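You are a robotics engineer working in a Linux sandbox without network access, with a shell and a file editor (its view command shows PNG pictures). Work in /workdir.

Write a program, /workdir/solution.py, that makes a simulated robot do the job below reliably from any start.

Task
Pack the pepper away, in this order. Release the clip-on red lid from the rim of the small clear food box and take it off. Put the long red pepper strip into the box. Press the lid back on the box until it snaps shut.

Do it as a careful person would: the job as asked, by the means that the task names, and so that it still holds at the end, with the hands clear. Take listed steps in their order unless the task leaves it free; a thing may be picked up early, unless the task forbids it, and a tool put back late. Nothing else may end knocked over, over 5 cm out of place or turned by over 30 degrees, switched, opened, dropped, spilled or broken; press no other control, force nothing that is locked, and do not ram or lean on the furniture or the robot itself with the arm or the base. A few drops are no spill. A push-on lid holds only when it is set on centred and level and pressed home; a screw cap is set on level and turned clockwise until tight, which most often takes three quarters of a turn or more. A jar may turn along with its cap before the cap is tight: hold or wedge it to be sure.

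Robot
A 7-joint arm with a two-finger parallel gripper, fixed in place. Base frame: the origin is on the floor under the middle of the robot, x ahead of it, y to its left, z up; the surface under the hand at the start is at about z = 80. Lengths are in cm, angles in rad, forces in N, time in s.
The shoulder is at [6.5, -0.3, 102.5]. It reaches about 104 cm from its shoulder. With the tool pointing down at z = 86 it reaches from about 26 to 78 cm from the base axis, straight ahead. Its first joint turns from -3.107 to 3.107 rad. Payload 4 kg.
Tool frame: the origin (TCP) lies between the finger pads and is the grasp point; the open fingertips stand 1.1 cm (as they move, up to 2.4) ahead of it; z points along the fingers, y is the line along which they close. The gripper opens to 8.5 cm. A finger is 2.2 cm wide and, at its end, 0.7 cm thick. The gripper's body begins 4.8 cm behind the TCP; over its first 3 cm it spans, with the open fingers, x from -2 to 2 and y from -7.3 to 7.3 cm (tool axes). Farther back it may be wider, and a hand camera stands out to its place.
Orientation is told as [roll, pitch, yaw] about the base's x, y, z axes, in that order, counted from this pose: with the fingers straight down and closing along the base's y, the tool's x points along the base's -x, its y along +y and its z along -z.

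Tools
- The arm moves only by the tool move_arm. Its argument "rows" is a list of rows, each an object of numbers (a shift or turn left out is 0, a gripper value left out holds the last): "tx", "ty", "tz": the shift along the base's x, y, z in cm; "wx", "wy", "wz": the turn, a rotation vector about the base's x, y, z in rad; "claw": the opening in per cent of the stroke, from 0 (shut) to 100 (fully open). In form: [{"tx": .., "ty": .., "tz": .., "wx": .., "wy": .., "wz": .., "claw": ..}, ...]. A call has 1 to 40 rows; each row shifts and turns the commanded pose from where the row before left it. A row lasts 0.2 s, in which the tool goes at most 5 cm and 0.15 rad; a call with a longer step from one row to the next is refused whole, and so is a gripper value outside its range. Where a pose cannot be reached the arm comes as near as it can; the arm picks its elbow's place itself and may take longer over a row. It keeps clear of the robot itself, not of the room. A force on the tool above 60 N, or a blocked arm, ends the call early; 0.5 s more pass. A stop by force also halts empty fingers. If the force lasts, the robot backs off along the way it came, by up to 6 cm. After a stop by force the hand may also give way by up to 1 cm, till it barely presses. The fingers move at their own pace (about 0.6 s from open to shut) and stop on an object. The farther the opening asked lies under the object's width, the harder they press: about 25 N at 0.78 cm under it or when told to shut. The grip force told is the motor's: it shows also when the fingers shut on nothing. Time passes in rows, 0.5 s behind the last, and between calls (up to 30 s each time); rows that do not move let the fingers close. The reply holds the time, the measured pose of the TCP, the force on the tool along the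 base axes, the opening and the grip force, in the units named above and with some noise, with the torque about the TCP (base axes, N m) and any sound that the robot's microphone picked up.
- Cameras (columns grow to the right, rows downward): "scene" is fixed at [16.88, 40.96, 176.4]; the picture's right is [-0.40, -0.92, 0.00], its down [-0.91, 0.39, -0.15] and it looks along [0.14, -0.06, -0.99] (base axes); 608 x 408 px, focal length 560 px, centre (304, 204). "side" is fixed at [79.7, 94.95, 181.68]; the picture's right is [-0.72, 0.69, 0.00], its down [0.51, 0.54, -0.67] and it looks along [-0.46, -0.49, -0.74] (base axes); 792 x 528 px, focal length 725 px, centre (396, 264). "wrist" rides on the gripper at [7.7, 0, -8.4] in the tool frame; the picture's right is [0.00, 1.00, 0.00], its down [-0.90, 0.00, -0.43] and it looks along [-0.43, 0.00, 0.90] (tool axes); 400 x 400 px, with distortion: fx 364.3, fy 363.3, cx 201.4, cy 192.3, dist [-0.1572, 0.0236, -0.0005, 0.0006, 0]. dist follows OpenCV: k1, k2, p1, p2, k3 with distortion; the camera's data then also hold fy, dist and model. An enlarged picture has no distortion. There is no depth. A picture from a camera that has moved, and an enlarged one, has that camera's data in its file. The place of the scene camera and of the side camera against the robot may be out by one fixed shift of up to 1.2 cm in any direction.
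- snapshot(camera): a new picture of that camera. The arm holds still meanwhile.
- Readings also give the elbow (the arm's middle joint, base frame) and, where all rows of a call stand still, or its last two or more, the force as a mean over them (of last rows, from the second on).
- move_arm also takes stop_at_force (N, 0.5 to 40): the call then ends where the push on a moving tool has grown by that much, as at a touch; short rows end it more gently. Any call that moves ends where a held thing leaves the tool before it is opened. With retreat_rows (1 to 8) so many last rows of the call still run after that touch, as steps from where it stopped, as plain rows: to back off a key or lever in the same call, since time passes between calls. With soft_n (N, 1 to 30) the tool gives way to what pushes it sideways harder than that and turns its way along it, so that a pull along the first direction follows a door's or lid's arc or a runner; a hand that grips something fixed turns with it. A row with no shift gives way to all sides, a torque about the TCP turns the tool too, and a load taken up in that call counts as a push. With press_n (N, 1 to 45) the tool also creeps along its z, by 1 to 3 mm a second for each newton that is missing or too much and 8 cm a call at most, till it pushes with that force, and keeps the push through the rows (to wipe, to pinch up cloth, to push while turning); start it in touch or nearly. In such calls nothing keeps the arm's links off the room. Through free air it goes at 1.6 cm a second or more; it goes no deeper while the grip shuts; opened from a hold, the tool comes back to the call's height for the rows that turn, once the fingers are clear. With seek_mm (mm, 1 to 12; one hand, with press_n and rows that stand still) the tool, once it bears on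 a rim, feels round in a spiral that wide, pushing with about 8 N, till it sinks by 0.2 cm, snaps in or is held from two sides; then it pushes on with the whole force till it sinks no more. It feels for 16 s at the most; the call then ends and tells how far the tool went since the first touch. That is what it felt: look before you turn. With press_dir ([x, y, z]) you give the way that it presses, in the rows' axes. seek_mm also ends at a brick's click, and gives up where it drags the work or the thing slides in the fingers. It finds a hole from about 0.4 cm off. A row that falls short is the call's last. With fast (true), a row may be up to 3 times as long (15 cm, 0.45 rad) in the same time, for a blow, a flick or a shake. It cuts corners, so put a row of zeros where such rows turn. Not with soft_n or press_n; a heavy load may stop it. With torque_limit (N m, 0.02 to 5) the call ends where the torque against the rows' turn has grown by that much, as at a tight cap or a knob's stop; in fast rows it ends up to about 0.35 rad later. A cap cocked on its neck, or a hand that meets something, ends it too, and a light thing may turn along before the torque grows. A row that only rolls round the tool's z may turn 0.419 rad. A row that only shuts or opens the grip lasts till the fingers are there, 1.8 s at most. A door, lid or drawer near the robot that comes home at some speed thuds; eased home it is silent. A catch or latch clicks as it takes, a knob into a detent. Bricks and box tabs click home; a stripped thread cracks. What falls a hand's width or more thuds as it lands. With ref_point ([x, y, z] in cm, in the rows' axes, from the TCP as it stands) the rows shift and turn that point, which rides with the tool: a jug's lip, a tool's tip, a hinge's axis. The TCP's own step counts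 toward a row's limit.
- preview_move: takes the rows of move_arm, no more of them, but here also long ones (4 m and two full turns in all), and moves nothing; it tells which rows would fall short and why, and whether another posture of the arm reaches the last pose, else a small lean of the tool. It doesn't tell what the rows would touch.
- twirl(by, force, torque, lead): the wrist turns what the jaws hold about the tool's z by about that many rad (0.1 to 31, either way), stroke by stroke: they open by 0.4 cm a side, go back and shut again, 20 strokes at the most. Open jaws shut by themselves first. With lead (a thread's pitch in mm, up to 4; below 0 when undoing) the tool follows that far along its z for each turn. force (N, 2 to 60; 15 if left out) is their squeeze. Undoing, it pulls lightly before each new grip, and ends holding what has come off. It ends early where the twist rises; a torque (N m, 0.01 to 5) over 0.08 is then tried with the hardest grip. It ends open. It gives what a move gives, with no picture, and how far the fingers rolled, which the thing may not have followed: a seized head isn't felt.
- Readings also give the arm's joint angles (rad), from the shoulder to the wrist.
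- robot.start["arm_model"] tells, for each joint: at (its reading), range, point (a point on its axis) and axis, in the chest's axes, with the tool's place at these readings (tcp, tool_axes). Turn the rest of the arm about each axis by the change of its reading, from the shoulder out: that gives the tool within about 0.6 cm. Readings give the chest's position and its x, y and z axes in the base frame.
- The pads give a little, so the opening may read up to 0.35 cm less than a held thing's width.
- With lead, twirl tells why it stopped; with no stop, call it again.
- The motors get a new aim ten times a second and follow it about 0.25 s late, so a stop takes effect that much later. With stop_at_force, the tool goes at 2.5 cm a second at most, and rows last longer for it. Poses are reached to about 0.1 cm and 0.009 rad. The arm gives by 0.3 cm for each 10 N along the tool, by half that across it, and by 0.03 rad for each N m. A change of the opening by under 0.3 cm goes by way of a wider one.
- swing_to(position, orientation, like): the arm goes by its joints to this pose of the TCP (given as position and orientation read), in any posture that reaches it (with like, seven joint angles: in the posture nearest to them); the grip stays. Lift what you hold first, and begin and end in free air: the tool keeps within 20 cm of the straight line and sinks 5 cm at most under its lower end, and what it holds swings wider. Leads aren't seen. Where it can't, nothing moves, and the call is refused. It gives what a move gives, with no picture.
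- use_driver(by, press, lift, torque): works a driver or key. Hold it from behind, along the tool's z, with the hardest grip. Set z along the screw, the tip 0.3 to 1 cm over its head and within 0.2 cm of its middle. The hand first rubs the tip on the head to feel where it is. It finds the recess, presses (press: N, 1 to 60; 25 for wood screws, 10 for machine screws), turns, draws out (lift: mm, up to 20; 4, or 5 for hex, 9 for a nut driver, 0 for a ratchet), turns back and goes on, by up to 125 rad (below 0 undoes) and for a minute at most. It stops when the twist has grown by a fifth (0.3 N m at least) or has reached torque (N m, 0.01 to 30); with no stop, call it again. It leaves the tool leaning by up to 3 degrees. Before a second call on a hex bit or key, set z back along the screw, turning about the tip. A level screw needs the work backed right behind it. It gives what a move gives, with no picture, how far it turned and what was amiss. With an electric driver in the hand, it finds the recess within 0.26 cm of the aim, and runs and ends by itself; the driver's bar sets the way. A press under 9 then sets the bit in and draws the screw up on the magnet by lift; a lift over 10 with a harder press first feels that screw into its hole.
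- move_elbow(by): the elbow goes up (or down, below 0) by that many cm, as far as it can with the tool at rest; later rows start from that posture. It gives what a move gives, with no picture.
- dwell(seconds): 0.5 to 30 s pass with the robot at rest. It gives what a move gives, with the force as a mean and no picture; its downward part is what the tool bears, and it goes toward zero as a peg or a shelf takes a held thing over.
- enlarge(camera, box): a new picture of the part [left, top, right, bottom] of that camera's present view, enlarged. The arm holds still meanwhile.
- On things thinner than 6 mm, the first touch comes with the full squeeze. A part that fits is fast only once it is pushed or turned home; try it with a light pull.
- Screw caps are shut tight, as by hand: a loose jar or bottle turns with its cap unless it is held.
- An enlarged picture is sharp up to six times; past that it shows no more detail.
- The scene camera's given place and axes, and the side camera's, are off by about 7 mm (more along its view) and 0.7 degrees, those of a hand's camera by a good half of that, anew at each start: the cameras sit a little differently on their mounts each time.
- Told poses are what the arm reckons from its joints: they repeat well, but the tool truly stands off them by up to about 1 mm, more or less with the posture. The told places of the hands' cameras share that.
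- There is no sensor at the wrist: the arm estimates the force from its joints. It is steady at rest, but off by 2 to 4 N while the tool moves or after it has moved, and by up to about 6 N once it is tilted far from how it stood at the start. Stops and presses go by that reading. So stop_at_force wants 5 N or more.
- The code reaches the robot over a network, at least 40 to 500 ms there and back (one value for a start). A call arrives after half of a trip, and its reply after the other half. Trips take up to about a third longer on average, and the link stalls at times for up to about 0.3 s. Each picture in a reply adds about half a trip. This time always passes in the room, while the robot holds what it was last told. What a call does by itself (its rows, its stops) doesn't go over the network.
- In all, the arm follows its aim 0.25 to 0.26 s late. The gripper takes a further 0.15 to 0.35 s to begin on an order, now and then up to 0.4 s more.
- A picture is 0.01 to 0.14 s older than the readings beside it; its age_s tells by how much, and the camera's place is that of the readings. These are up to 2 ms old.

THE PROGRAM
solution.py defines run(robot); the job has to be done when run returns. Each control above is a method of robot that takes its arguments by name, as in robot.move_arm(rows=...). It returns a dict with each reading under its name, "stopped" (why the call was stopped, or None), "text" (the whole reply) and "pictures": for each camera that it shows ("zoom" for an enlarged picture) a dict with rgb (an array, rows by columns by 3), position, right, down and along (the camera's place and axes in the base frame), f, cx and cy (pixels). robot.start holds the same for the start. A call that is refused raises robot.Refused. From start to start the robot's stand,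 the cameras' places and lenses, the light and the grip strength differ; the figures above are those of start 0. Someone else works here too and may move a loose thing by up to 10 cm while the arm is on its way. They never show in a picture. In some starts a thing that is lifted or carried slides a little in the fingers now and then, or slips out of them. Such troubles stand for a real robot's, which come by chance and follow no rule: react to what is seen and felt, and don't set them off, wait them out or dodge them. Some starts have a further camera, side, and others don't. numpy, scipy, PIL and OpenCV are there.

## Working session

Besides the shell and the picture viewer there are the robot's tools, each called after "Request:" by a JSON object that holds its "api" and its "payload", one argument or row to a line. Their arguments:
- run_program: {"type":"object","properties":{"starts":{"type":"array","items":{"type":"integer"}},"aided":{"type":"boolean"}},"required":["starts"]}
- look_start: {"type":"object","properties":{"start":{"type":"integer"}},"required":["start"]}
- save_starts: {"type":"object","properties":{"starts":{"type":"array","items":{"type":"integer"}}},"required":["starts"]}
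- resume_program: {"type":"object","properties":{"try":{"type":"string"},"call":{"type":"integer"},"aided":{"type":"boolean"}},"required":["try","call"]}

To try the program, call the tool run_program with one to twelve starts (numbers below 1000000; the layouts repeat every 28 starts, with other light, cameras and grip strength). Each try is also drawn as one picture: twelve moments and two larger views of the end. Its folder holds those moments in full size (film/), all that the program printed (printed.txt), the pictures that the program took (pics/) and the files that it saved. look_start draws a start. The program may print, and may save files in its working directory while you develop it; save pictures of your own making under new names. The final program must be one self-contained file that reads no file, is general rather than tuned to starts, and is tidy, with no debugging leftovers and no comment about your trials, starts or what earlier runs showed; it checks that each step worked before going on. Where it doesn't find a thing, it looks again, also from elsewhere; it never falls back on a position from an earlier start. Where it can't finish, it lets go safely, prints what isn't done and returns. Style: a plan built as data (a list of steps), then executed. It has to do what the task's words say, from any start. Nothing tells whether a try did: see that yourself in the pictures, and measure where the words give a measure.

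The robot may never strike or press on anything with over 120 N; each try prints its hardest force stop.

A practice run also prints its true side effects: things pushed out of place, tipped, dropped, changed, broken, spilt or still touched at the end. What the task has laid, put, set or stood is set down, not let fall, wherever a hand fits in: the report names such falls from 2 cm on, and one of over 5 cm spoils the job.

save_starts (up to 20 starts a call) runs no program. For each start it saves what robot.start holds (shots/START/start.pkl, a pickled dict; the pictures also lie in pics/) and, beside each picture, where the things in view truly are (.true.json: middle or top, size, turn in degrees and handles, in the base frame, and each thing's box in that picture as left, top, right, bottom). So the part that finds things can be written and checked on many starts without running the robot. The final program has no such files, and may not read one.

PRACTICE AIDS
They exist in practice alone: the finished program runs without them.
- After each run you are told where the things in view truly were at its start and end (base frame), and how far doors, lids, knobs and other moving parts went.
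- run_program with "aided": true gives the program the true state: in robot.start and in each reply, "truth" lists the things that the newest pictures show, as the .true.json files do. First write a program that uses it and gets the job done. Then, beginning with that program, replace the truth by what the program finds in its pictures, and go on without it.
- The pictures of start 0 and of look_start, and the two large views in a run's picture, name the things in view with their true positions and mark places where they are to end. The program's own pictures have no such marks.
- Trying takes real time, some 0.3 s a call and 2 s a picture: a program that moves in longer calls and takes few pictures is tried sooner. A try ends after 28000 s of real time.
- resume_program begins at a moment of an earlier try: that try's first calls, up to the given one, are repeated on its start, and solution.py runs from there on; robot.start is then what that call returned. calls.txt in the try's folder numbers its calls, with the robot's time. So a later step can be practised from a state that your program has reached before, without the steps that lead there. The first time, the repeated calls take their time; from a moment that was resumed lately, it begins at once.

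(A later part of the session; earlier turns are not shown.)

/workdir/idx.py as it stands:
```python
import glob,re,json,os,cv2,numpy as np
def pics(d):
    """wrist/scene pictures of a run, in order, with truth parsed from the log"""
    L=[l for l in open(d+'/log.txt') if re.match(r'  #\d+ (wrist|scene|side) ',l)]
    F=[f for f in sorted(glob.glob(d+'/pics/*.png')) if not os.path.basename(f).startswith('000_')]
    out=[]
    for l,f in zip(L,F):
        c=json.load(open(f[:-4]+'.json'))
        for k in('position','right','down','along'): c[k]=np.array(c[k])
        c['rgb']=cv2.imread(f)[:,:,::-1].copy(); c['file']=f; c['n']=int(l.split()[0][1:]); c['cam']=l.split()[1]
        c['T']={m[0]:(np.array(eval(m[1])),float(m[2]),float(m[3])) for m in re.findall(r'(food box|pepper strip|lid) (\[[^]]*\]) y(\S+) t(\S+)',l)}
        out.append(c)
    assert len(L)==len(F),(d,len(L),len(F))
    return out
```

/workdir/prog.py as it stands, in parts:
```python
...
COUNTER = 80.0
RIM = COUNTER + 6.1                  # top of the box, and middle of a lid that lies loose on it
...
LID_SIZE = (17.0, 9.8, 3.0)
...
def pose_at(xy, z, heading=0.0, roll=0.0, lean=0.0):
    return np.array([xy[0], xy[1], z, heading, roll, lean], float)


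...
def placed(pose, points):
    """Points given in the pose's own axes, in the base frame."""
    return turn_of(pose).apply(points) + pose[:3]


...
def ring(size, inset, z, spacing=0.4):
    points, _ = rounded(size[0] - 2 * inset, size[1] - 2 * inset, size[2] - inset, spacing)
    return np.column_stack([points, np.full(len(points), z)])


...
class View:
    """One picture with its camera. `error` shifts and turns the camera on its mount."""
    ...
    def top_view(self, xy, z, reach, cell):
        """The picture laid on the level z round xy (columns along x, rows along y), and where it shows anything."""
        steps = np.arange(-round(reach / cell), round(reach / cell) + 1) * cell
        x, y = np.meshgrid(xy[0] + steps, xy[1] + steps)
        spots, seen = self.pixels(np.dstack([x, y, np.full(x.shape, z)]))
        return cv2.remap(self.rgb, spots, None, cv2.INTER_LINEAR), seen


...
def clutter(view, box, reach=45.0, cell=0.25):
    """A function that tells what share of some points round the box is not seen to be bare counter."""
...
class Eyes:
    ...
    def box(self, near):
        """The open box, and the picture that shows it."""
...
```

Request:
{"api": "run_program", "payload": {
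  "starts": [2,7,14,15],
  "aided": true
}}

```text
start 2: the program ran to its end; ended at 415 s after 294 calls; force stops 0; side effects: none; picture: runs/029_start2/film.png
truly, at the start (base frame, cm): food box middle [15.5, 53.7, 83.0], turned -45.0 degrees; pepper strip middle [47.4, 48.8, 81.2], turned -45.0 degrees; lid middle [15.5, 53.7, 85.9], turned -45.0 degrees; utensil drawer middle [28.1, 44.5, 70.2], slid to 0.0 (shut 0.0, open 33.0)
truly, at the end (base frame, cm): food box middle [15.2, 54.0, 83.0], turned -46.0 degrees; pepper strip middle [27.0, 31.5, 83.1], turned -44.0 degrees
truly, parts that move: utensil drawer slides from 0 (shut) to 330 (open) mm: 0 at the start, 0 to 0 on the way, 0 at the end; stove knob turns from 0 (shut) to 170 (open) degrees: 0 at the start, 0 to 0 on the way, 0 at the end; gas can lever slides from 0 (shut) to 24 (open) mm: 0 at the start, 0 to 0 on the way, 0 at the end; cutlery drawer slides from 0 (shut) to 330 (open) mm: 0 at the start, 0 to 0 on the way, 0 at the end; gas can cover turns from 0 (shut) to 108 (open) degrees: -0 at the start, -0 to -0 on the way, -0 at the end; kitchen timer dial turns from 0 (shut) to 355 (open) degrees: 0 at the start, 0 to 0 on the way, 0 at the end; kitchen scale tare button slides from 0 (shut) to 2 (open) mm: -0 at the start, -0 to -0 on the way, -0 at the end
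strip into the box: the pepper strip is nowhere to be seen
Trying to put the pepper strip into the box: the pepper strip is nowhere to be seen
Trying to put the pepper strip into the box: the pepper strip is nowhere to be seen
Trying to put the pepper strip into the box: the pepper strip is nowhere to be seen
Trying to put the pepper strip into the box: the pepper strip is nowhere to be seen
Trying to put the pepper strip into the box: the pepper strip is nowhere to be seen
Not done: put the pepper strip into the box
Not done: set the lid on the box
Not done: press the lid until it snaps shut

start 7: the program ran to its end; ended at 249 s after 111 calls; force stops 0; side effects: none; picture: runs/029_start7/film.png
truly, at the start (base frame, cm): food box middle [44.0, 27.0, 83.0], turned -90.0 degrees; pepper strip middle [63.1, 1.0, 81.2], turned -90.0 degrees; lid middle [44.0, 27.0, 85.9], turned -90.0 degrees; minced chicken middle [63.4, 25.2, 82.0]; mince cup middle [65.7, 23.4, 83.8], turned -72.0 degrees; chicken morsel middle [66.7, 28.2, 82.1]; utensil drawer middle [46.3, 11.6, 70.2], slid to 0.0 (shut 0.0, open 33.0); carrot piece middle [63.0, -11.0, 81.8], turned -90.0 degrees; chopping board middle [68.0, -4.9, 80.2], turned -90.0 degrees; starch cup middle [78.8, 23.6, 83.8], turned -99.0 degrees
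truly, at the end (base frame, cm): food box middle [43.3, 27.3, 83.0], turned -90.0 degrees; pepper strip middle [42.9, 27.5, 81.2], turned -89.0 degrees; lid middle [43.3, 27.3, 85.9], turned -90.0 degrees; minced chicken middle [63.4, 25.2, 82.0]; mince cup middle [65.7, 23.4, 83.8], turned -72.0 degrees; chicken morsel middle [66.7, 28.2, 82.1]; utensil drawer middle [46.3, 11.6, 70.2], slid to 0.0 (shut 0.0, open 33.0); stove knob middle [70.3, 42.0, 84.0], turned to 0.0 degrees (shut 0.0, open 170.0); gas can lever middle [71.2, 48.7, 85.4], slid to 0.0 (shut 0.0, open 2.4); starch cup middle [78.8, 23.6, 83.8], turned -99.0 degrees; chopping board middle [68.0, -4.9, 80.2], turned -90.0 degrees; gas can cover middle [83.5, 41.0, 86.7], turned to -0.0 degrees (shut 0.0, open 108.0); carrot piece middle [63.0, -11.0, 81.8], turned -90.0 degrees; butane can middle [83.9, 41.8, 84.4], turned -90.0 degrees
truly, parts that move: utensil drawer slides from 0 (shut) to 330 (open) mm: 0 at the start, 0 to 0 on the way, 0 at the end; stove knob turns from 0 (shut) to 170 (open) degrees: 0 at the start, 0 to 0 on the way, 0 at the end; gas can lever slides from 0 (shut) to 24 (open) mm: 0 at the start, 0 to 0 on the way, 0 at the end; gas can cover turns from 0 (shut) to 108 (open) degrees: -0 at the start, -0 to -0 on the way, -0 at the end; kitchen timer dial turns from 0 (shut) to 355 (open) degrees: 0 at the start, 0 to 0 on the way, 0 at the end; linen drawer slides from 0 (shut) to 330 (open) mm: 0 at the start, 0 to 0 on the way, 0 at the end

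start 14: the program ran to its end; ended at 217 s after 112 calls; force stops 0; side effects: none; picture: runs/029_start14/film.png
truly, at the start (base frame, cm): food box middle [15.5, 53.7, 83.0], turned -45.0 degrees; pepper strip middle [47.4, 48.8, 81.2], turned -45.0 degrees; lid middle [15.5, 53.7, 85.9], turned -45.0 degrees
truly, at the end (base frame, cm): food box middle [14.7, 53.5, 83.0], turned -45.0 degrees; pepper strip middle [14.9, 53.3, 81.2], turned -44.0 degrees; lid middle [14.7, 53.5, 85.9], turned -44.0 degrees; minced chicken middle [30.5, 66.2, 82.0]; mince cup middle [33.4, 66.6, 83.8], turned -27.0 degrees; chicken morsel middle [30.8, 70.7, 82.1]; utensil drawer middle [28.1, 44.5, 70.2], slid to 0.0 (shut 0.0, open 33.0); stove knob middle [23.5, 83.0, 84.0], turned to 0.0 degrees (shut 0.0, open 170.0); gas can lever middle [19.4, 88.3, 85.4], slid to 0.0 (shut 0.0, open 2.4); starch cup middle [42.5, 75.9, 83.8], turned -54.0 degrees; chopping board middle [55.1, 48.2, 80.2], turned -45.0 degrees; gas can cover middle [33.5, 91.6, 86.7], turned to -0.0 degrees (shut 0.0, open 108.0); ladle middle [24.8, 95.7, 97.1], turned -73.0 degrees; carrot piece middle [55.8, 40.4, 81.8], turned -45.0 degrees; butane can middle [33.2, 92.4, 84.4], turned -45.0 degrees
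truly, parts that move: stove knob turns from 0 (shut) to 170 (open) degrees: 0 at the start, 0 to 0 on the way, 0 at the end; gas can lever slides from 0 (shut) to 24 (open) mm: 0 at the start, 0 to 0 on the way, 0 at the end; utensil drawer slides from 0 (shut) to 330 (open) mm: 0 at the start, 0 to 0 on the way, 0 at the end; gas can cover turns from 0 (shut) to 108 (open) degrees: -0 at the start, -0 to -0 on the way, -0 at the end; cutlery drawer slides from 0 (shut) to 330 (open) mm: 0 at the start, 0 to 0 on the way, 0 at the end

start 15: the program ran to its end; ended at 190 s after 108 calls; force stops 0; side effects: none; picture: runs/029_start15/film.png
truly, at the start (base frame, cm): food box middle [44.0, 27.0, 83.0], turned -90.0 degrees; pepper strip middle [63.1, 1.0, 81.2], turned -90.0 degrees; lid middle [44.0, 27.0, 85.9], turned -90.0 degrees; carrot piece middle [63.0, -11.0, 81.8], turned -90.0 degrees
truly, at the end (base frame, cm): food box middle [43.3, 27.4, 83.0], turned -90.0 degrees; pepper strip middle [43.3, 27.2, 81.2], turned -89.0 degrees; lid middle [43.3, 27.4, 85.9], turned -90.0 degrees; minced chicken middle [63.4, 25.2, 82.0]; mince cup middle [65.7, 23.4, 83.8], turned -72.0 degrees; chicken morsel middle [66.7, 28.2, 82.1]; utensil drawer middle [46.3, 11.6, 70.2], slid to 0.0 (shut 0.0, open 33.0); stove knob middle [70.3, 42.0, 84.0], turned to 0.0 degrees (shut 0.0, open 170.0); gas can lever middle [71.2, 48.7, 85.4], slid to 0.0 (shut 0.0, open 2.4); starch cup middle [78.8, 23.6, 83.8], turned -99.0 degrees; cutlery drawer middle [46.3, 57.5, 70.2], slid to 0.0 (shut 0.0, open 33.0); chopping board middle [68.0, -4.9, 80.2], turned -90.0 degrees; gas can cover middle [83.5, 41.0, 86.7], turned to -0.0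 degrees (shut 0.0, open 108.0); ladle middle [80.2, 50.1, 97.1], turned -118.0 degrees; carrot piece middle [63.0, -11.0, 81.8], turned -90.0 degrees; butane can middle [83.9, 41.8, 84.4], turned -90.0 degrees
truly, parts that move: stove knob turns from 0 (shut) to 170 (open) degrees: 0 at the start, 0 to 0 on the way, 0 at the end; gas can lever slides from 0 (shut) to 24 (open) mm: 0 at the start, 0 to 0 on the way, 0 at the end; utensil drawer slides from 0 (shut) to 330 (open) mm: 0 at the start, 0 to 0 on the way, 0 at the end; gas can cover turns from 0 (shut) to 108 (open) degrees: -0 at the start, -0 to -0 on the way, -0 at the end; cutlery drawer slides from 0 (shut) to 330 (open) mm: 0 at the start, 0 to 0 on the way, 0 at the end; kitchen timer dial turns from 0 (shut) to 355 (open) degrees: 0 at the start, 0 to 0 on the way, 0 at the end; linen drawer slides from 0 (shut) to 330 (open) mm: 0 at the start, 0 to 0 on the way, 0 at the end
```

```bash
cd /workdir; head -150 runs/029_start2/log.txt | sed 's/food box/box/; s/pepper strip \[/pep [/' | cut -c1-190
```

```text
    > surveyed False
    == find the box
  #1 t=3 swing_to p[15.94, 53.67, 109.28] o[-0.0, 0.0, -0.78] F[2, 1, 1] w8.51/0.0 j[1.5, 0.6, 0.3, 0.9, -0.2, 1.7, 1.1]  
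  #2 t=5 n7 p[18.18, 51.36, 100.5] o[0.01, 0.44, -0.78] F[1, 3, 2] w8.51/0.0 j[1.2, 0.4, 0.1, 1.5, -0.5, 1.1, 1.5]  
  #3 wrist box [15.5, 53.7, 83.0] y-45.0 t0 | pep [47.4, 48.8, 81.2] y-45.0 t1 | lid [15.5, 53.7, 85.9] y-45.0 t0
    > fit_lid [15.67, 54.01, 86.7, 2.35, 0.01, 0.0] 1.00
  #4 t=6 n3 p[18.05, 51.66, 95.9] o[0.0, 0.45, -0.79] F[2, -1, 1] w8.51/0.1 j[1.2, 0.5, 0.1, 1.6, -0.6, 1.0, 1.6]  
  #5 wrist box [15.5, 53.7, 83.0] y-45.0 t0 | pep [47.4, 48.8, 81.2] y-45.0 t1 | lid [15.5, 53.7, 85.9] y-45.0 t0
  #6 t=15 n29 p[12.5, 53.13, 99.94] o[-0.01, 0.45, -2.89] F[1, 1, 0] w8.51/0.1 j[1.7, 0.5, -0.0, 1.4, 0.5, 1.2, -1.6]  
  #7 wrist box [15.5, 53.7, 83.0] y-45.0 t0 | pep [47.4, 48.8, 81.2] y-45.0 t1 | lid [15.5, 53.7, 85.9] y-45.0 t0
  #8 t=22 n29 p[17.97, 51.77, 110.91] o[0.0, 0.44, -0.79] F[2, 0, 1] w8.51/0.1 j[0.7, 0.5, -0.7, 1.2, -0.1, 1.3, 1.1]  
  #9 t=23 move_elbow p[17.96, 51.76, 110.94] o[0.0, 0.44, -0.79] F[0, 0, 3] w8.51/0.1 j[0.8, 0.4, -0.5, 1.3, -0.2, 1.3, 1.1] out of reach, approached as far as the arm can: row 1 
  #10 wrist box [15.5, 53.7, 83.0] y-45.0 t0 | pep [47.4, 48.8, 81.2] y-45.0 t1 | lid [15.5, 53.7, 85.9] y-45.0 t0
    > fit_camera [-0.44, 0.07, 0.86, -0.0, 0.01, -0.0] 0.96
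    > surveyed True
    > unclipped False
    == release the lid from the rim
  #11 t=25 n5 p[18.01, 51.7, 101.14] o[0.0, 0.44, -0.79] F[0, 0, 1] w8.51/0.1 j[0.8, 0.5, -0.5, 1.5, -0.2, 1.0, 1.2]  
  #12 wrist box [15.5, 53.7, 83.0] y-45.0 t0 | pep [47.4, 48.8, 81.2] y-45.0 t1 | lid [15.5, 53.7, 85.9] y-45.0 t0
    > fit_lid [15.53, 53.77, 85.84, 2.35, -0.0, 0.0] 1.00
  #13 t=28 n10 p[24.63, 44.44, 93.67] o[-0.0, 1.08, -0.79] F[0, 0, -1] w8.51/0.0 j[0.1, 0.9, -0.8, 1.8, -0.6, 0.8, 2.1]  
  #14 t=29 n3 p[24.71, 44.54, 90.53] o[-0.0, 1.08, -0.79] F[1, -2, 3] w8.51/0.0 j[0.1, 1.0, -0.8, 1.8, -0.6, 0.8, 2.2]  
  #15 t=31 move_elbow p[24.7, 44.57, 90.56] o[-0.0, 1.08, -0.79] F[0, 0, 2] w8.51/0.0 j[0.4, 0.8, -0.2, 1.8, -1.1, 1.1, 2.5] out of reach, approached as far as the arm can: row 1 
  #16 t=35 n18 p[23.94, 45.27, 82.53] o[-0.01, 1.09, -0.8] F[-1, 0, 2] w8.51/0.0 j[0.5, 1.0, -0.2, 1.8, -1.1, 1.0, 2.7]  
  #17 wrist box [15.5, 53.7, 83.0] y-45.0 t0 | pep [47.4, 48.8, 81.2] y-45.0 t1 | lid [15.5, 53.7, 85.9] y-45.0 t0
  #18 t=38 n14 p[19.58, 49.64, 82.53] o[0.0, 1.08, -0.79] F[2, 0, 1] w8.51/0.1 j[0.5, 1.0, -0.3, 1.8, -1.2, 0.9, 2.7]  
  #19 t=40 n3 p[19.66, 49.63, 82.53] o[0.01, 1.08, -0.78] F[0, 0, 1] w7.74/27.6 j[0.6, 1.0, -0.3, 1.9, -1.2, 0.9, 2.7]  
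  #20 t=47 n32 p[19.93, 49.38, 83.11] o[0.0, 0.46, -0.79] F[1, 0, 4] w7.71/26.8 j[1.1, 0.7, 0.1, 1.8, -0.8, 0.7, 1.9] heard: pop 
  #21 t=49 n3 p[19.85, 49.41, 82.97] o[0.0, 0.44, -0.79] F[2, 2, 0] w8.51/0.1 j[1.1, 0.7, 0.1, 1.8, -0.8, 0.7, 1.9]  
  #22 t=51 n7 p[20.51, 48.7, 82.94] o[0.0, 0.44, -0.79] F[0, 1, 1] w8.51/0.1 j[1.1, 0.7, 0.1, 1.8, -0.8, 0.7, 1.9]  
  #23 t=53 n7 p[24.45, 44.78, 83.91] o[0.0, 0.44, -0.79] F[2, 1, 1] w8.51/0.0 j[1.0, 0.6, 0.1, 1.8, -0.7, 0.8, 2.0]  
    > unclipped True
  #24 t=55 n8 p[24.45, 44.75, 93.64] o[0.0, 0.44, -0.79] F[0, -1, 0] w8.51/0.1 j[1.0, 0.5, 0.2, 1.7, -0.6, 1.0, 1.8]  
  #25 t=56 n6 p[17.76, 51.43, 100.3] o[-0.0, 0.44, -0.79] F[2, 0, 0] w8.51/0.1 j[1.2, 0.4, 0.2, 1.5, -0.6, 1.1, 1.5]  
  #26 wrist box [15.2, 54.0, 83.0] y-45.0 t0 | pep [47.4, 48.8, 81.2] y-45.0 t1 | lid [15.2, 54.1, 86.1] y-45.0 t0
    > fit_lid [15.18, 54.12, 85.97, 2.35, 0.01, -0.0] 1.00
    > lid_is_off False
    == take the lid off
  #27 t=59 n10 p[28.05, 41.06, 119.08] o[0.01, 0.44, -0.79] F[3, 0, 1] w8.51/0.1 j[0.9, 0.3, 0.2, 1.1, -0.5, 1.7, 1.6]  
  #28 wrist box [15.2, 54.0, 83.0] y-45.0 t0 | pep [47.4, 48.8, 81.2] y-45.0 t1 | lid [15.2, 54.1, 86.1] y-45.0 t0
    > free_place [24.52, 33.87, 81.8, 2.35, 0.0, -0.0]
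  #29 t=62 n10 p[17.52, 51.78, 100.55] o[-0.0, 0.44, -0.8] F[0, -1, 2] w8.51/0.0 j[1.2, 0.4, 0.2, 1.5, -0.6, 1.1, 1.5]  
  #30 wrist box [15.2, 54.0, 83.0] y-45.0 t0 | pep [47.4, 48.8, 81.2] y-45.0 t1 | lid [15.2, 54.1, 86.1] y-45.0 t0
    > fit_lid [15.18, 54.12, 85.98, 2.35, -0.0, 0.0] 1.00
  #31 t=64 n7 p[22.56, 46.57, 93.61] o[0.0, 0.0, -0.8] F[1, 0, 1] w5.82/0.1 j[1.4, 0.5, 0.3, 1.5, -0.2, 1.1, 1.3]  
  #32 t=66 n3 p[22.65, 46.58, 92.2] o[0.0, 0.0, -0.8] F[0, 1, 2] w5.82/0.1 j[1.4, 0.6, 0.3, 1.5, -0.2, 1.1, 1.3]  
  #33 wrist box [15.2, 54.0, 83.0] y-45.0 t0 | pep [47.4, 48.8, 81.2] y-45.0 t1 | lid [15.2, 54.1, 86.1] y-45.0 t0
  #34 t=69 n13 p[22.59, 46.56, 86.59] o[-0.0, -0.01, -0.8] F[1, -1, 1] w5.82/0.1 j[1.4, 0.6, 0.3, 1.6, -0.2, 0.9, 1.3]  
  #35 t=70 n4 p[21.56, 47.65, 86.62] o[-0.0, 0.0, -0.79] F[2, 0, 0] w5.82/0.1 j[1.4, 0.6, 0.3, 1.6, -0.2, 1.0, 1.3]  
  #36 t=72 n3 p[21.56, 47.63, 86.61] o[-0.0, 0.0, -0.79] F[2, 0, 2] w4.99/28.1 j[1.4, 0.6, 0.3, 1.6, -0.2, 1.0, 1.3]  
  #37 wrist box [15.2, 54.0, 83.0] y-46.0 t0 | pep [47.4, 48.8, 81.2] y-45.0 t1 | lid [15.1, 54.1, 86.1] y-46.0 t0
    > seen_hold [9.11, -0.11, -0.43, -0.02, -0.0, -0.0]
  #38 t=74 n7 p[21.59, 47.56, 89.1] o[-0.0, 0.0, -0.79] F[1, -1, -1] w4.99/27.7 j[1.4, 0.6, 0.3, 1.6, -0.2, 1.0, 1.3]  
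  #39 wrist box [15.2, 54.0, 83.0] y-46.0 t0 | pep [47.4, 48.8, 81.2] y-45.0 t1 | lid [15.2, 54.0, 88.5] y-46.0 t0
    > seen_hold [9.11, -0.11, -0.38, -0.02, -0.01, 0.01]
  #40 t=76 n3 p[21.52, 47.64, 90.61] o[-0.0, 0.12, -0.79] F[1, 1, -2] w4.99/27.9 j[1.3, 0.6, 0.2, 1.6, -0.3, 1.0, 1.4]  
  #41 wrist box [15.2, 54.0, 83.0] y-46.0 t0 | pep [47.4, 48.8, 81.2] y-45.0 t1 | lid [15.1, 54.1, 91.2] y-46.0 t7
    > seen_hold [9.12, -0.11, -0.34, -0.02, -0.01, 0.02]
  #42 t=79 n13 p[30.99, 27.39, 90.51] o[0.0, 0.12, -0.79] F[-1, 1, 0] w4.99/28.1 j[1.0, 0.3, 0.3, 2.0, -0.3, 0.9, 1.9]  
  #43 wrist box [15.2, 54.0, 83.0] y-46.0 t0 | pep [47.4, 48.8, 81.2] y-45.0 t1 | lid [24.6, 33.9, 91.0] y-46.0 t7
    > seen_hold [9.16, -0.1, -0.43, -0.02, -0.01, 0.01]
  #44 t=81 n7 p[30.8, 27.43, 83.47] o[0.0, 0.0, -0.8] F[2, 1, 1] w4.99/27.5 j[1.1, 0.5, 0.3, 2.1, -0.3, 0.6, 1.8]  
  #45 wrist box [15.2, 54.0, 83.0] y-46.0 t0 | pep [47.4, 48.8, 81.2] y-45.0 t1 | lid [24.4, 33.9, 83.0] y-46.0 t0
    > seen_hold [9.11, -0.1, -0.36, -0.02, -0.01, 0.02]
  #46 t=84 n8 p[30.87, 27.35, 82.39] o[0.0, 0.0, -0.8] F[1, -1, 1] w4.99/27.4 j[1.1, 0.5, 0.3, 2.1, -0.3, 0.6, 1.8] stopped in row 8: the force on the tool changed by as much as was asked; t
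  #47 t=85 n3 p[30.87, 27.35, 82.4] o[0.0, 0.0, -0.8] F[1, -1, 0] w6.08/0.1 j[1.1, 0.5, 0.3, 2.1, -0.3, 0.6, 1.8]  
  #48 t=87 n5 p[31.86, 26.31, 82.39] o[0.0, 0.0, -0.8] F[0, 3, 0] w6.08/0.0 j[1.0, 0.5, 0.3, 2.1, -0.3, 0.6, 1.8]  
  #49 t=89 n9 p[31.84, 26.33, 93.63] o[-0.0, 0.0, -0.8] F[0, 0, 0] w6.08/0.1 j[1.1, 0.3, 0.4, 1.9, -0.1, 1.0, 1.7]  
  #50 t=91 n7 p[26.76, 31.59, 97.51] o[0.0, 0.44, -0.8] F[0, 1, 0] w6.08/0.1 j[0.9, 0.3, 0.3, 1.9, -0.6, 1.1, 2.0]  
  #51 wrist box [15.2, 54.0, 83.0] y-46.0 t0 | pep [47.4, 48.8, 81.2] y-45.0 t1 | lid [24.5, 33.9, 81.8] y-46.0 t0
    > fit_lid [24.49, 33.86, 81.75, 2.33, -0.0, 0.01] 1.00
    > lid_is_off True
  #52 t=94 n9 p[17.46, 51.81, 100.1] o[-0.0, 0.44, -0.79] F[3, 0, 1] w6.08/0.1 j[1.2, 0.4, 0.2, 1.5, -0.6, 1.1, 1.5]  
  #53 wrist box [15.2, 54.0, 83.0] y-46.0 t0 | pep [47.4, 48.8, 81.2] y-45.0 t1 | lid [24.5, 33.9, 81.8] y-46.0 t0
    > fit_box [15.16, 54.06, 86.1, 2.34, 0.0, 0.0] 0.69
    > pepper_is_in False
    == put the pepper strip into the box
  #54 t=100 n21 p[46.25, 46.35, 95.24] o[0.0, 0.44, -2.27] F[0, -2, 0] w6.08/0.1 j[1.3, 0.6, 0.7, 1.6, -0.6, 0.7, 0.5]  
  #55 t=102 move_elbow p[46.27, 46.35, 95.25] o[0.0, 0.44, -2.27] F[0, 2, -1] w6.08/0.1 j[1.0, 0.5, 0.2, 1.6, -0.2, 0.6, 0.2] out of reach, approached as far as the arm can: row 1 
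  #56 wrist box [15.2, 54.0, 83.0] y-46.0 t0 | pep [47.4, 48.8, 81.2] y-45.0 t1 | lid [24.5, 33.9, 81.8] y-46.0 t0
    > pepper_grip [47.94, 48.32, 82.59, 2.43, 0.0, 0.3]
  #57 t=107 n22 p[47.86, 48.33, 88.53] o[-0.0, 0.3, -0.72] F[1, 0, 2] w4.19/0.1 j[0.6, 1.0, -0.3, 0.9, -0.0, 1.3, 1.6]  
  #58 wrist box [15.2, 54.0, 83.0] y-46.0 t0 | pep [47.4, 48.8, 81.2] y-45.0 t1 | lid [24.5, 33.9, 81.8] y-46.0 t0
  #59 t=110 n10 p[47.93, 48.32, 84.22] o[-0.0, 0.3, -0.72] F[1, 2, 1] w4.19/0.0 j[0.6, 1.0, -0.3, 0.9, -0.0, 1.2, 1.7]  
  #60 t=113 n14 p[47.95, 48.37, 82.84] o[0.0, 0.29, -0.71] F[1, 2, 2] w4.19/0.0 j[0.6, 1.0, -0.3, 0.9, -0.0, 1.2, 1.7] stopped in row 14: the force on the tool changed by as much as was aske
  #61 t=114 n3 p[47.93, 48.25, 83.21] o[-0.0, 0.3, -0.72] F[0, 2, 1] w4.19/0.1 j[0.6, 1.0, -0.3, 0.9, -0.0, 1.2, 1.7]  
  #62 t=116 n3 p[47.93, 48.25, 83.21] o[-0.0, 0.3, -0.72] F[1, 2, 0] w2.88/0.0 j[0.6, 1.0, -0.3, 0.9, -0.0, 1.2, 1.7]  
  #63 t=117 n3 p[47.93, 48.25, 83.2] o[-0.0, 0.3, -0.72] F[1, 1, 1] w2.59/0.0 j[0.6, 1.0, -0.3, 0.9, -0.0, 1.2, 1.7]  
  #64 t=119 n3 p[47.94, 48.27, 83.21] o[0.0, 0.3, -0.72] F[0, 0, 4] w2.27/24.4 j[0.6, 1.0, -0.3, 0.9, -0.0, 1.2, 1.7]  
  #65 t=119 n5 p[47.95, 48.25, 83.15] o[0.0, 0.3, -0.72] F[1, 2, 3] w2.4/3.0 j[0.6, 1.0, -0.3, 1.0, -0.0, 1.2, 1.7] stopped in row 1: the held thing left the tool; the commanded pose is now 
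Trying to put the pepper strip into the box: stopped in row 1: the held thing left the tool; the commanded pose is now the measured one
  #66 t=122 n8 p[47.88, 48.24, 93.47] o[0.0, 0.3, -0.72] F[1, 0, 0] w2.4/2.6 j[0.6, 0.9, -0.4, 0.8, -0.0, 1.4, 1.6]  
    > surveyed True
    > unclipped True
  #67 t=124 n11 p[26.78, 31.49, 96.33] o[-0.01, 0.44, -0.81] F[0, 0, 1] w2.4/3.0 j[0.2, 0.3, -0.5, 1.9, -0.3, 1.0, 1.8]  
  #68 wrist box [15.2, 54.0, 83.0] y-46.0 t0 | pep [26.1, 32.3, 94.6] y-50.0 t9 | lid [24.5, 33.9, 81.8] y-46.0 t0
    > fit_lid [25.6, 33.4, 84.4, 2.38, 0.57, 0.11] 0.63
    > lid_is_off False
    == take the lid off
  #69 t=127 n10 p[27.92, 40.89, 119.01] o[0.0, 0.44, -0.8] F[3, 0, -1] w2.4/2.8 j[0.4, 0.4, -0.6, 1.1, -0.2, 1.6, 1.3]  
  #70 wrist box [15.2, 54.0, 83.0] y-46.0 t0 | pep [27.2, 41.7, 117.2] y-50.0 t9 | lid [24.5, 33.9, 81.8] y-46.0 t0
    > free_place [8.69, 47.8, 81.8, 2.34, 0.0, -0.0]
  #71 t=130 n9 p[28.03, 31.16, 98.9] o[0.0, 0.44, -0.76] F[0, -1, 1] w2.4/1.8 j[0.2, 0.3, -0.6, 1.8, -0.3, 1.1, 1.8]  
  #72 wrist box [15.2, 54.0, 83.0] y-46.0 t0 | pep [27.3, 31.9, 97.1] y-47.0 t9 | lid [24.5, 33.9, 81.8] y-46.0 t0
    > fit_lid [25.49, 31.91, 86.73, 2.12, -0.76, 0.28] 0.61
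  #73 t=133 n12 p[29.47, 23.16, 94.91] o[0.61, 0.27, -0.78] F[2, -1, -1] w5.82/0.0 j[-0.2, -0.0, -0.5, 2.5, -1.3, 0.5, 3.1] out of reach, approached as far as the arm can: row 8 (row 8: join
  #74 t=134 n4 p[29.56, 23.14, 94.92] o[0.61, 0.27, -0.78] F[0, -1, 0] w5.89/0.1 j[-0.2, -0.0, -0.5, 2.5, -1.3, 0.5, 3.1] out of reach, approached as far as the arm can: row 1 (row 1: joint 
  #75 wrist box [15.2, 54.0, 83.0] y-46.0 t0 | pep [27.0, 31.5, 83.1] y-44.0 t26 | lid [24.5, 33.8, 81.8] y-46.0 t0
Trying to take the lid off: the lid is no longer where it was
    > surveyed True
    > unclipped True
  #76 t=137 n9 p[27.18, 29.1, 101.25] o[0.0, 0.44, -1.02] F[0, 0, -1] w5.89/0.0 j[-0.0, 0.2, -0.7, 1.9, -0.4, 1.1, 1.7]  
  #77 t=138 move_elbow p[27.18, 29.11, 101.26] o[0.0, 0.44, -1.02] F[0, 1, 0] w5.89/0.1 j[-0.0, 0.2, -0.7, 1.9, -0.4, 1.1, 1.7] out of reach, approached as far as the arm can: row 1 
  #78 wrist box [15.2, 54.0, 83.0] y-46.0 t0 | pep [27.0, 31.5, 83.1] y-44.0 t26 | lid [24.5, 33.8, 81.8] y-46.0 t0
    > fit_lid [24.48, 33.91, 81.62, 2.33, -0.01, 0.0] 1.00
    > lid_is_off True
  #79 t=140 n10 p[17.44, 51.77, 100.11] o[-0.01, 0.44, -0.81] F[1, 0, 2] w5.89/0.1 j[0.7, 0.5, -0.7, 1.5, -0.1, 1.0, 1.1]  
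  #80 t=142 move_elbow p[17.44, 51.75, 100.15] o[-0.0, 0.44, -0.81] F[1, -1, 0] w5.89/0.0 j[1.0, 0.5, -0.2, 1.5, -0.4, 1.0, 1.4] out of reach, approached as far as the arm can: row 1 
  #81 wrist box [15.2, 54.0, 83.0] y-46.0 t0 | pep [27.0, 31.5, 83.1] y-44.0 t26 | lid [24.5, 33.8, 81.8] y-46.0 t0
    > fit_box [15.17, 54.06, 86.1, 2.34, 0.0, 0.0] 0.68
    > pepper_is_in False
    == put the pepper strip into the box
  #82 t=148 n21 p[45.85, 45.74, 95.18] o[0.0, 0.44, -2.27] F[1, 0, 0] w5.89/0.1 j[1.1, 0.5, 0.4, 1.6, -0.3, 0.6, 0.3]  
  #83 wrist box [15.2, 54.0, 83.0] y-46.0 t0 | pep [27.0, 31.5, 83.1] y-44.0 t26 | lid [24.5, 33.8, 81.8] y-46.0 t0
  #84 t=150 n8 p[45.84, 45.66, 115.01] o[0.0, 0.45, -2.28] F[0, -1, 0] w5.89/0.1 j[1.1, 0.4, 0.5, 1.2, -0.3, 1.2, 0.2]  
  #85 wrist box [15.2, 54.0, 83.0] y-46.0 t0 | pep [27.0, 31.5, 83.1] y-44.0 t26 | lid [24.5, 33.8, 81.8] y-46.0 t0
  #86 scene box [15.2, 54.0, 83.0] y-46.0 t0 | pep [27.0, 31.5, 83.1] y-44.0 t26 | lid [24.5, 33.8, 81.8] y-46.0 t0
  #87 side box [15.2, 54.0, 83.0] y-46.0 t0 | pep [27.0, 31.5, 83.1] y-44.0 t26 | lid [24.5, 33.8, 81.8] y-46.0 t0
  #88 t=154 n12 p[18.92, 59.0, 115.0] o[0.0, 0.44, -1.78] F[0, -1, 1] w5.89/0.0 j[1.5, 0.4, 0.3, 1.1, -0.1, 1.2, 0.1]  
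  #89 wrist box [15.2, 54.0, 83.0] y-46.0 t0 | pep [27.0, 31.5, 83.1] y-44.0 t26 | lid [24.5, 33.8, 81.8] y-46.0 t0
  #90 scene box [15.2, 54.0, 83.0] y-46.0 t0 | pep [27.0, 31.5, 83.1] y-44.0 t26 | lid [24.5, 33.8, 81.8] y-46.0 t0
  #91 side box [15.2, 54.0, 83.0] y-46.0 t0 | pep [27.0, 31.5, 83.1] y-44.0 t26 | lid [24.5, 33.8, 81.8] y-46.0 t0
  #92 t=159 n22 p[63.12, 21.26, 115.02] o[0.0, 0.44, -2.77] F[0, 1, -1] w5.89/0.1 j[0.7, 0.4, 0.7, 1.1, -0.4, 1.2, 0.3]  
  #93 t=161 move_elbow p[63.11, 21.26, 115.04] o[0.0, 0.44, -2.77] F[0, 1, 0] w5.89/0.2 j[0.6, 0.4, 0.4, 1.1, -0.2, 1.2, 0.2] out of reach, approached as far as the arm can: row 1 
  #94 wrist box [15.2, 54.0, 83.0] y-46.0 t0 | pep [27.0, 31.5, 83.1] y-44.0 t26
  #95 scene box [15.2, 54.0, 83.0] y-46.0 t0 | pep [27.0, 31.5, 83.1] y-44.0 t26
  #96 side box [15.2, 54.0, 83.0] y-46.0 t0 | pep [27.0, 31.5, 83.1] y-44.0 t26
  #97 t=164 n12 p[66.51, -8.54, 114.98] o[-0.0, 0.44, 3.0] F[1, 0, 0] w5.89/0.0 j[0.2, 0.4, 0.6, 1.1, -0.3, 1.2, 0.2]  
  #98 wrist box [15.2, 54.0, 83.0] y-46.0 t0 | pep [27.0, 31.5, 83.1] y-44.0 t26
  #99 scene box [15.2, 54.0, 83.0] y-46.0 t0 | pep [27.0, 31.5, 83.1] y-44.0 t26
  #100 side box [15.2, 54.0, 83.0] y-46.0 t0 | pep [27.0, 31.5, 83.1] y-44.0 t26
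  #101 t=170 n22 p[45.87, 45.78, 114.97] o[0.0, 0.45, -2.28] F[2, -2, -1] w5.89/0.0 j[1.0, 0.4, 0.2, 1.1, -0.1, 1.2, 0.1]  
  #102 wrist box [15.2, 54.0, 83.0] y-46.0 t0 | pep [27.0, 31.5, 83.1] y-44.0 t26 | lid [24.5, 33.8, 81.8] y-46.0 t0
  #103 scene box [15.2, 54.0, 83.0] y-46.0 t0 | pep [27.0, 31.5, 83.1] y-44.0 t26 | lid [24.5, 33.8, 81.8] y-46.0 t0
  #104 side box [15.2, 54.0, 83.0] y-46.0 t0 | pep [27.0, 31.5, 83.1] y-44.0 t26 | lid [24.5, 33.8, 81.8] y-46.0 t0
  #105 t=175 n22 p[-11.1, 57.65, 114.98] o[0.0, 0.44, -1.28] F[1, 0, 0] w5.89/0.0 j[1.6, 0.4, -0.4, 1.1, 0.2, 1.2, -0.1]  
  #106 wrist box [15.2, 54.0, 83.0] y-46.0 t0 | pep [27.0, 31.5, 83.1] y-44.0 t26
  #107 scene box [15.2, 54.0, 83.0] y-46.0 t0 | pep [27.0, 31.5, 83.1] y-44.0 t26
  #108 side box [15.2, 54.0, 83.0] y-46.0 t0 | pep [27.0, 31.5, 83.1] y-44.0 t26
Trying to put the pepper strip into the box: the pepper strip is nowhere to be seen
```

```bash
cd /workdir; for d in runs/02[789]_*; do echo -n "${d#runs/} full=$(grep -o 'w4.99/[0-9.]*\|w5.0/[0-9.]*\|w4.98/[0-9.]*' $d/log.txt | head -1 | cut -d/ -f2) : "; grep -o ' w[12]\.[0-9]*/[0-9.]*' $d/log.txt | head -9 | tr -d '\n'; echo; done; grep -il 'broke\|crush' runs/*/*.txt | head; grep -n 'Trying\|Not done' runs/029_start{7,14,15}/log.txt
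```

```text
027_start0 full=24.7 :  w2.88/0.1 w2.6/0.0 w2.4/2.4 w2.35/9.7 w2.35/9.7 w2.35/9.0 w2.35/9.6 w2.35/9.1 w2.35/9.3
027_start1 full=32.1 :  w2.87/0.0 w2.61/0.1 w2.35/1.6 w2.29/13.0 w2.29/13.0 w2.29/12.6 w2.29/12.3 w2.29/13.0 w2.29/12.5
027_start2 full=27.4 :  w2.88/0.1 w2.59/0.1 w2.27/23.4 w2.4/3.1 w2.27/0.0 w2.27/0.0 w2.27/0.6 w2.94/0.0 w2.94/0.1
027_start39 full=28.7 :  w2.88/0.0 w2.6/0.2 w2.31/0.8 w2.24/10.6 w2.24/9.6 w2.24/9.7 w2.24/9.9 w2.24/9.7 w2.24/9.4
028_start10 full=43.0 :  w2.88/0.0 w2.56/0.0 w2.4/3.7 w2.32/15.7 w2.32/16.4 w2.32/15.5 w2.32/15.2 w2.32/15.7 w2.32/15.9
028_start11 full= :  w2.89/0.1 w2.58/0.1 w2.32/0.5 w2.24/8.8 w2.24/9.2 w2.24/8.9 w2.24/8.8 w2.24/9.0 w2.24/9.2
028_start12 full=38.7 :  w2.89/0.1 w2.55/0.1 w2.77/2.9 w2.26/12.8 w2.26/13.4 w2.26/12.9 w2.26/13.4 w2.26/12.7 w2.26/12.4
028_start13 full=27.4 :  w2.87/0.0 w2.6/0.1 w2.4/2.7 w2.31/12.4 w2.31/12.2 w2.31/11.2 w2.31/11.1 w2.31/11.1 w2.31/10.8
028_start14 full=27.0 :  w2.88/0.1 w2.59/0.1 w2.4/2.1 w2.33/10.2 w2.33/10.4 w2.33/10.4 w2.33/10.0 w2.33/10.2 w2.33/9.8
028_start15 full=23.6 :  w2.88/0.0 w2.6/0.0 w2.32/0.2 w2.23/8.4 w2.23/8.6 w2.21/8.3 w1.79/0.0 w1.91/0.0 w1.91/0.0
028_start4 full=34.6 :  w2.86/0.0 w2.55/0.1 w2.28/0.4 w2.21/7.6 w2.21/8.0 w2.21/8.2 w2.21/7.9 w2.21/8.0 w2.21/7.6
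028_start5 full=40.9 :  w2.92/0.1 w2.6/0.0 w2.36/3.5 w2.28/12.0 w2.28/11.0 w2.28/10.8 w2.28/11.1 w2.28/10.8 w2.28/11.2
028_start6 full= :  w2.88/0.0 w2.55/0.2 w2.4/2.7 w2.31/16.3 w2.31/15.7 w2.31/15.5 w2.31/16.2 w2.31/16.0 w2.31/15.8
028_start7 full= :  w2.97/0.1 w2.52/0.0 w2.25/0.3 w1.95/0.1 w1.65/0.0 w1.65/0.1 w1.65/0.1 w1.65/0.1 w1.65/0.1
028_start8 full=39.9 :  w2.91/0.0 w2.6/0.0 w2.29/1.4 w2.2/13.6 w2.2/14.0 w2.2/13.7 w2.2/13.9 w2.2/14.1 w2.2/13.7
028_start9 full=30.8 :  w2.88/0.2 w2.59/0.1 w2.29/0.3 w2.2/9.4 w2.2/9.2 w2.2/9.4 w2.2/9.4 w2.2/9.0 w2.2/9.2
029_start14 full=27.0 :  w2.88/0.0 w2.59/0.2 w2.4/2.2 w2.35/10.2 w2.35/9.6 w2.35/10.0 w2.33/9.3 w2.33/9.2 w2.33/8.8
029_start15 full=24.4 :  w2.88/0.0 w2.6/0.0 w2.39/3.6 w2.37/9.8 w2.37/9.8 w2.37/9.7 w2.32/9.3 w2.32/9.5 w2.32/9.6
029_start2 full=28.1 :  w2.88/0.0 w2.59/0.0 w2.27/24.4 w2.4/3.0 w2.4/2.6 w2.4/3.0 w2.4/2.8 w2.4/1.8
029_start7 full= :  w2.88/0.0 w2.55/0.0 w2.4/2.6 w2.28/17.6 w2.28/18.3 w2.28/17.3 w2.28/17.2 w2.28/17.8 w2.28/17.1
```

```bash
cd /workdir; cat > p1.py <<'E'
from prog import *
from idx import pics
import re
ims=[]
P=pics('runs/029_start2'); ims.append([p for p in P if p['n']==78][0]['rgb'])
for d in ('runs/029_start2','runs/029_start7','runs/029_start14'):
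    L=open(d+'/log.txt').read()
    m=re.search(r'#(\d+) wrist.*\n    > free_place (.*)',L); n=int(m.group(1)); place=np.array(eval(m.group(2)))
    p=[p for p in pics(d) if p['n']==n][0]
    v=View(p); c,yaw,_=p['T']['food box']; box=pose_at(c,RIM,place[3])
    cov=clutter(v,box)
    rgb,seen=v.top_view(box,COUNTER,45,0.25)
    bare=[c.cell_contents for c in cov.__closure__ if isinstance(c.cell_contents,np.ndarray)][0]
    im=rgb.copy(); im[~bare]=im[~bare]*0.6+[0,0,100]; im=np.uint8(im)
    for q in placed(place,ring(LID_SIZE,0,0)): cv2.circle(im,tuple(np.int32((q[:2]-box[:2]+45)/.25)),1,(0,255,0),-1)
    ims.append(cv2.resize(im,(400,400)))
    if len(ims)==2: ims.append(p['rgb'])
cv2.imwrite('v/a.png',np.hstack(ims)[:,:,::-1])
E
python3 p1.py
```

```text
(no output)
```

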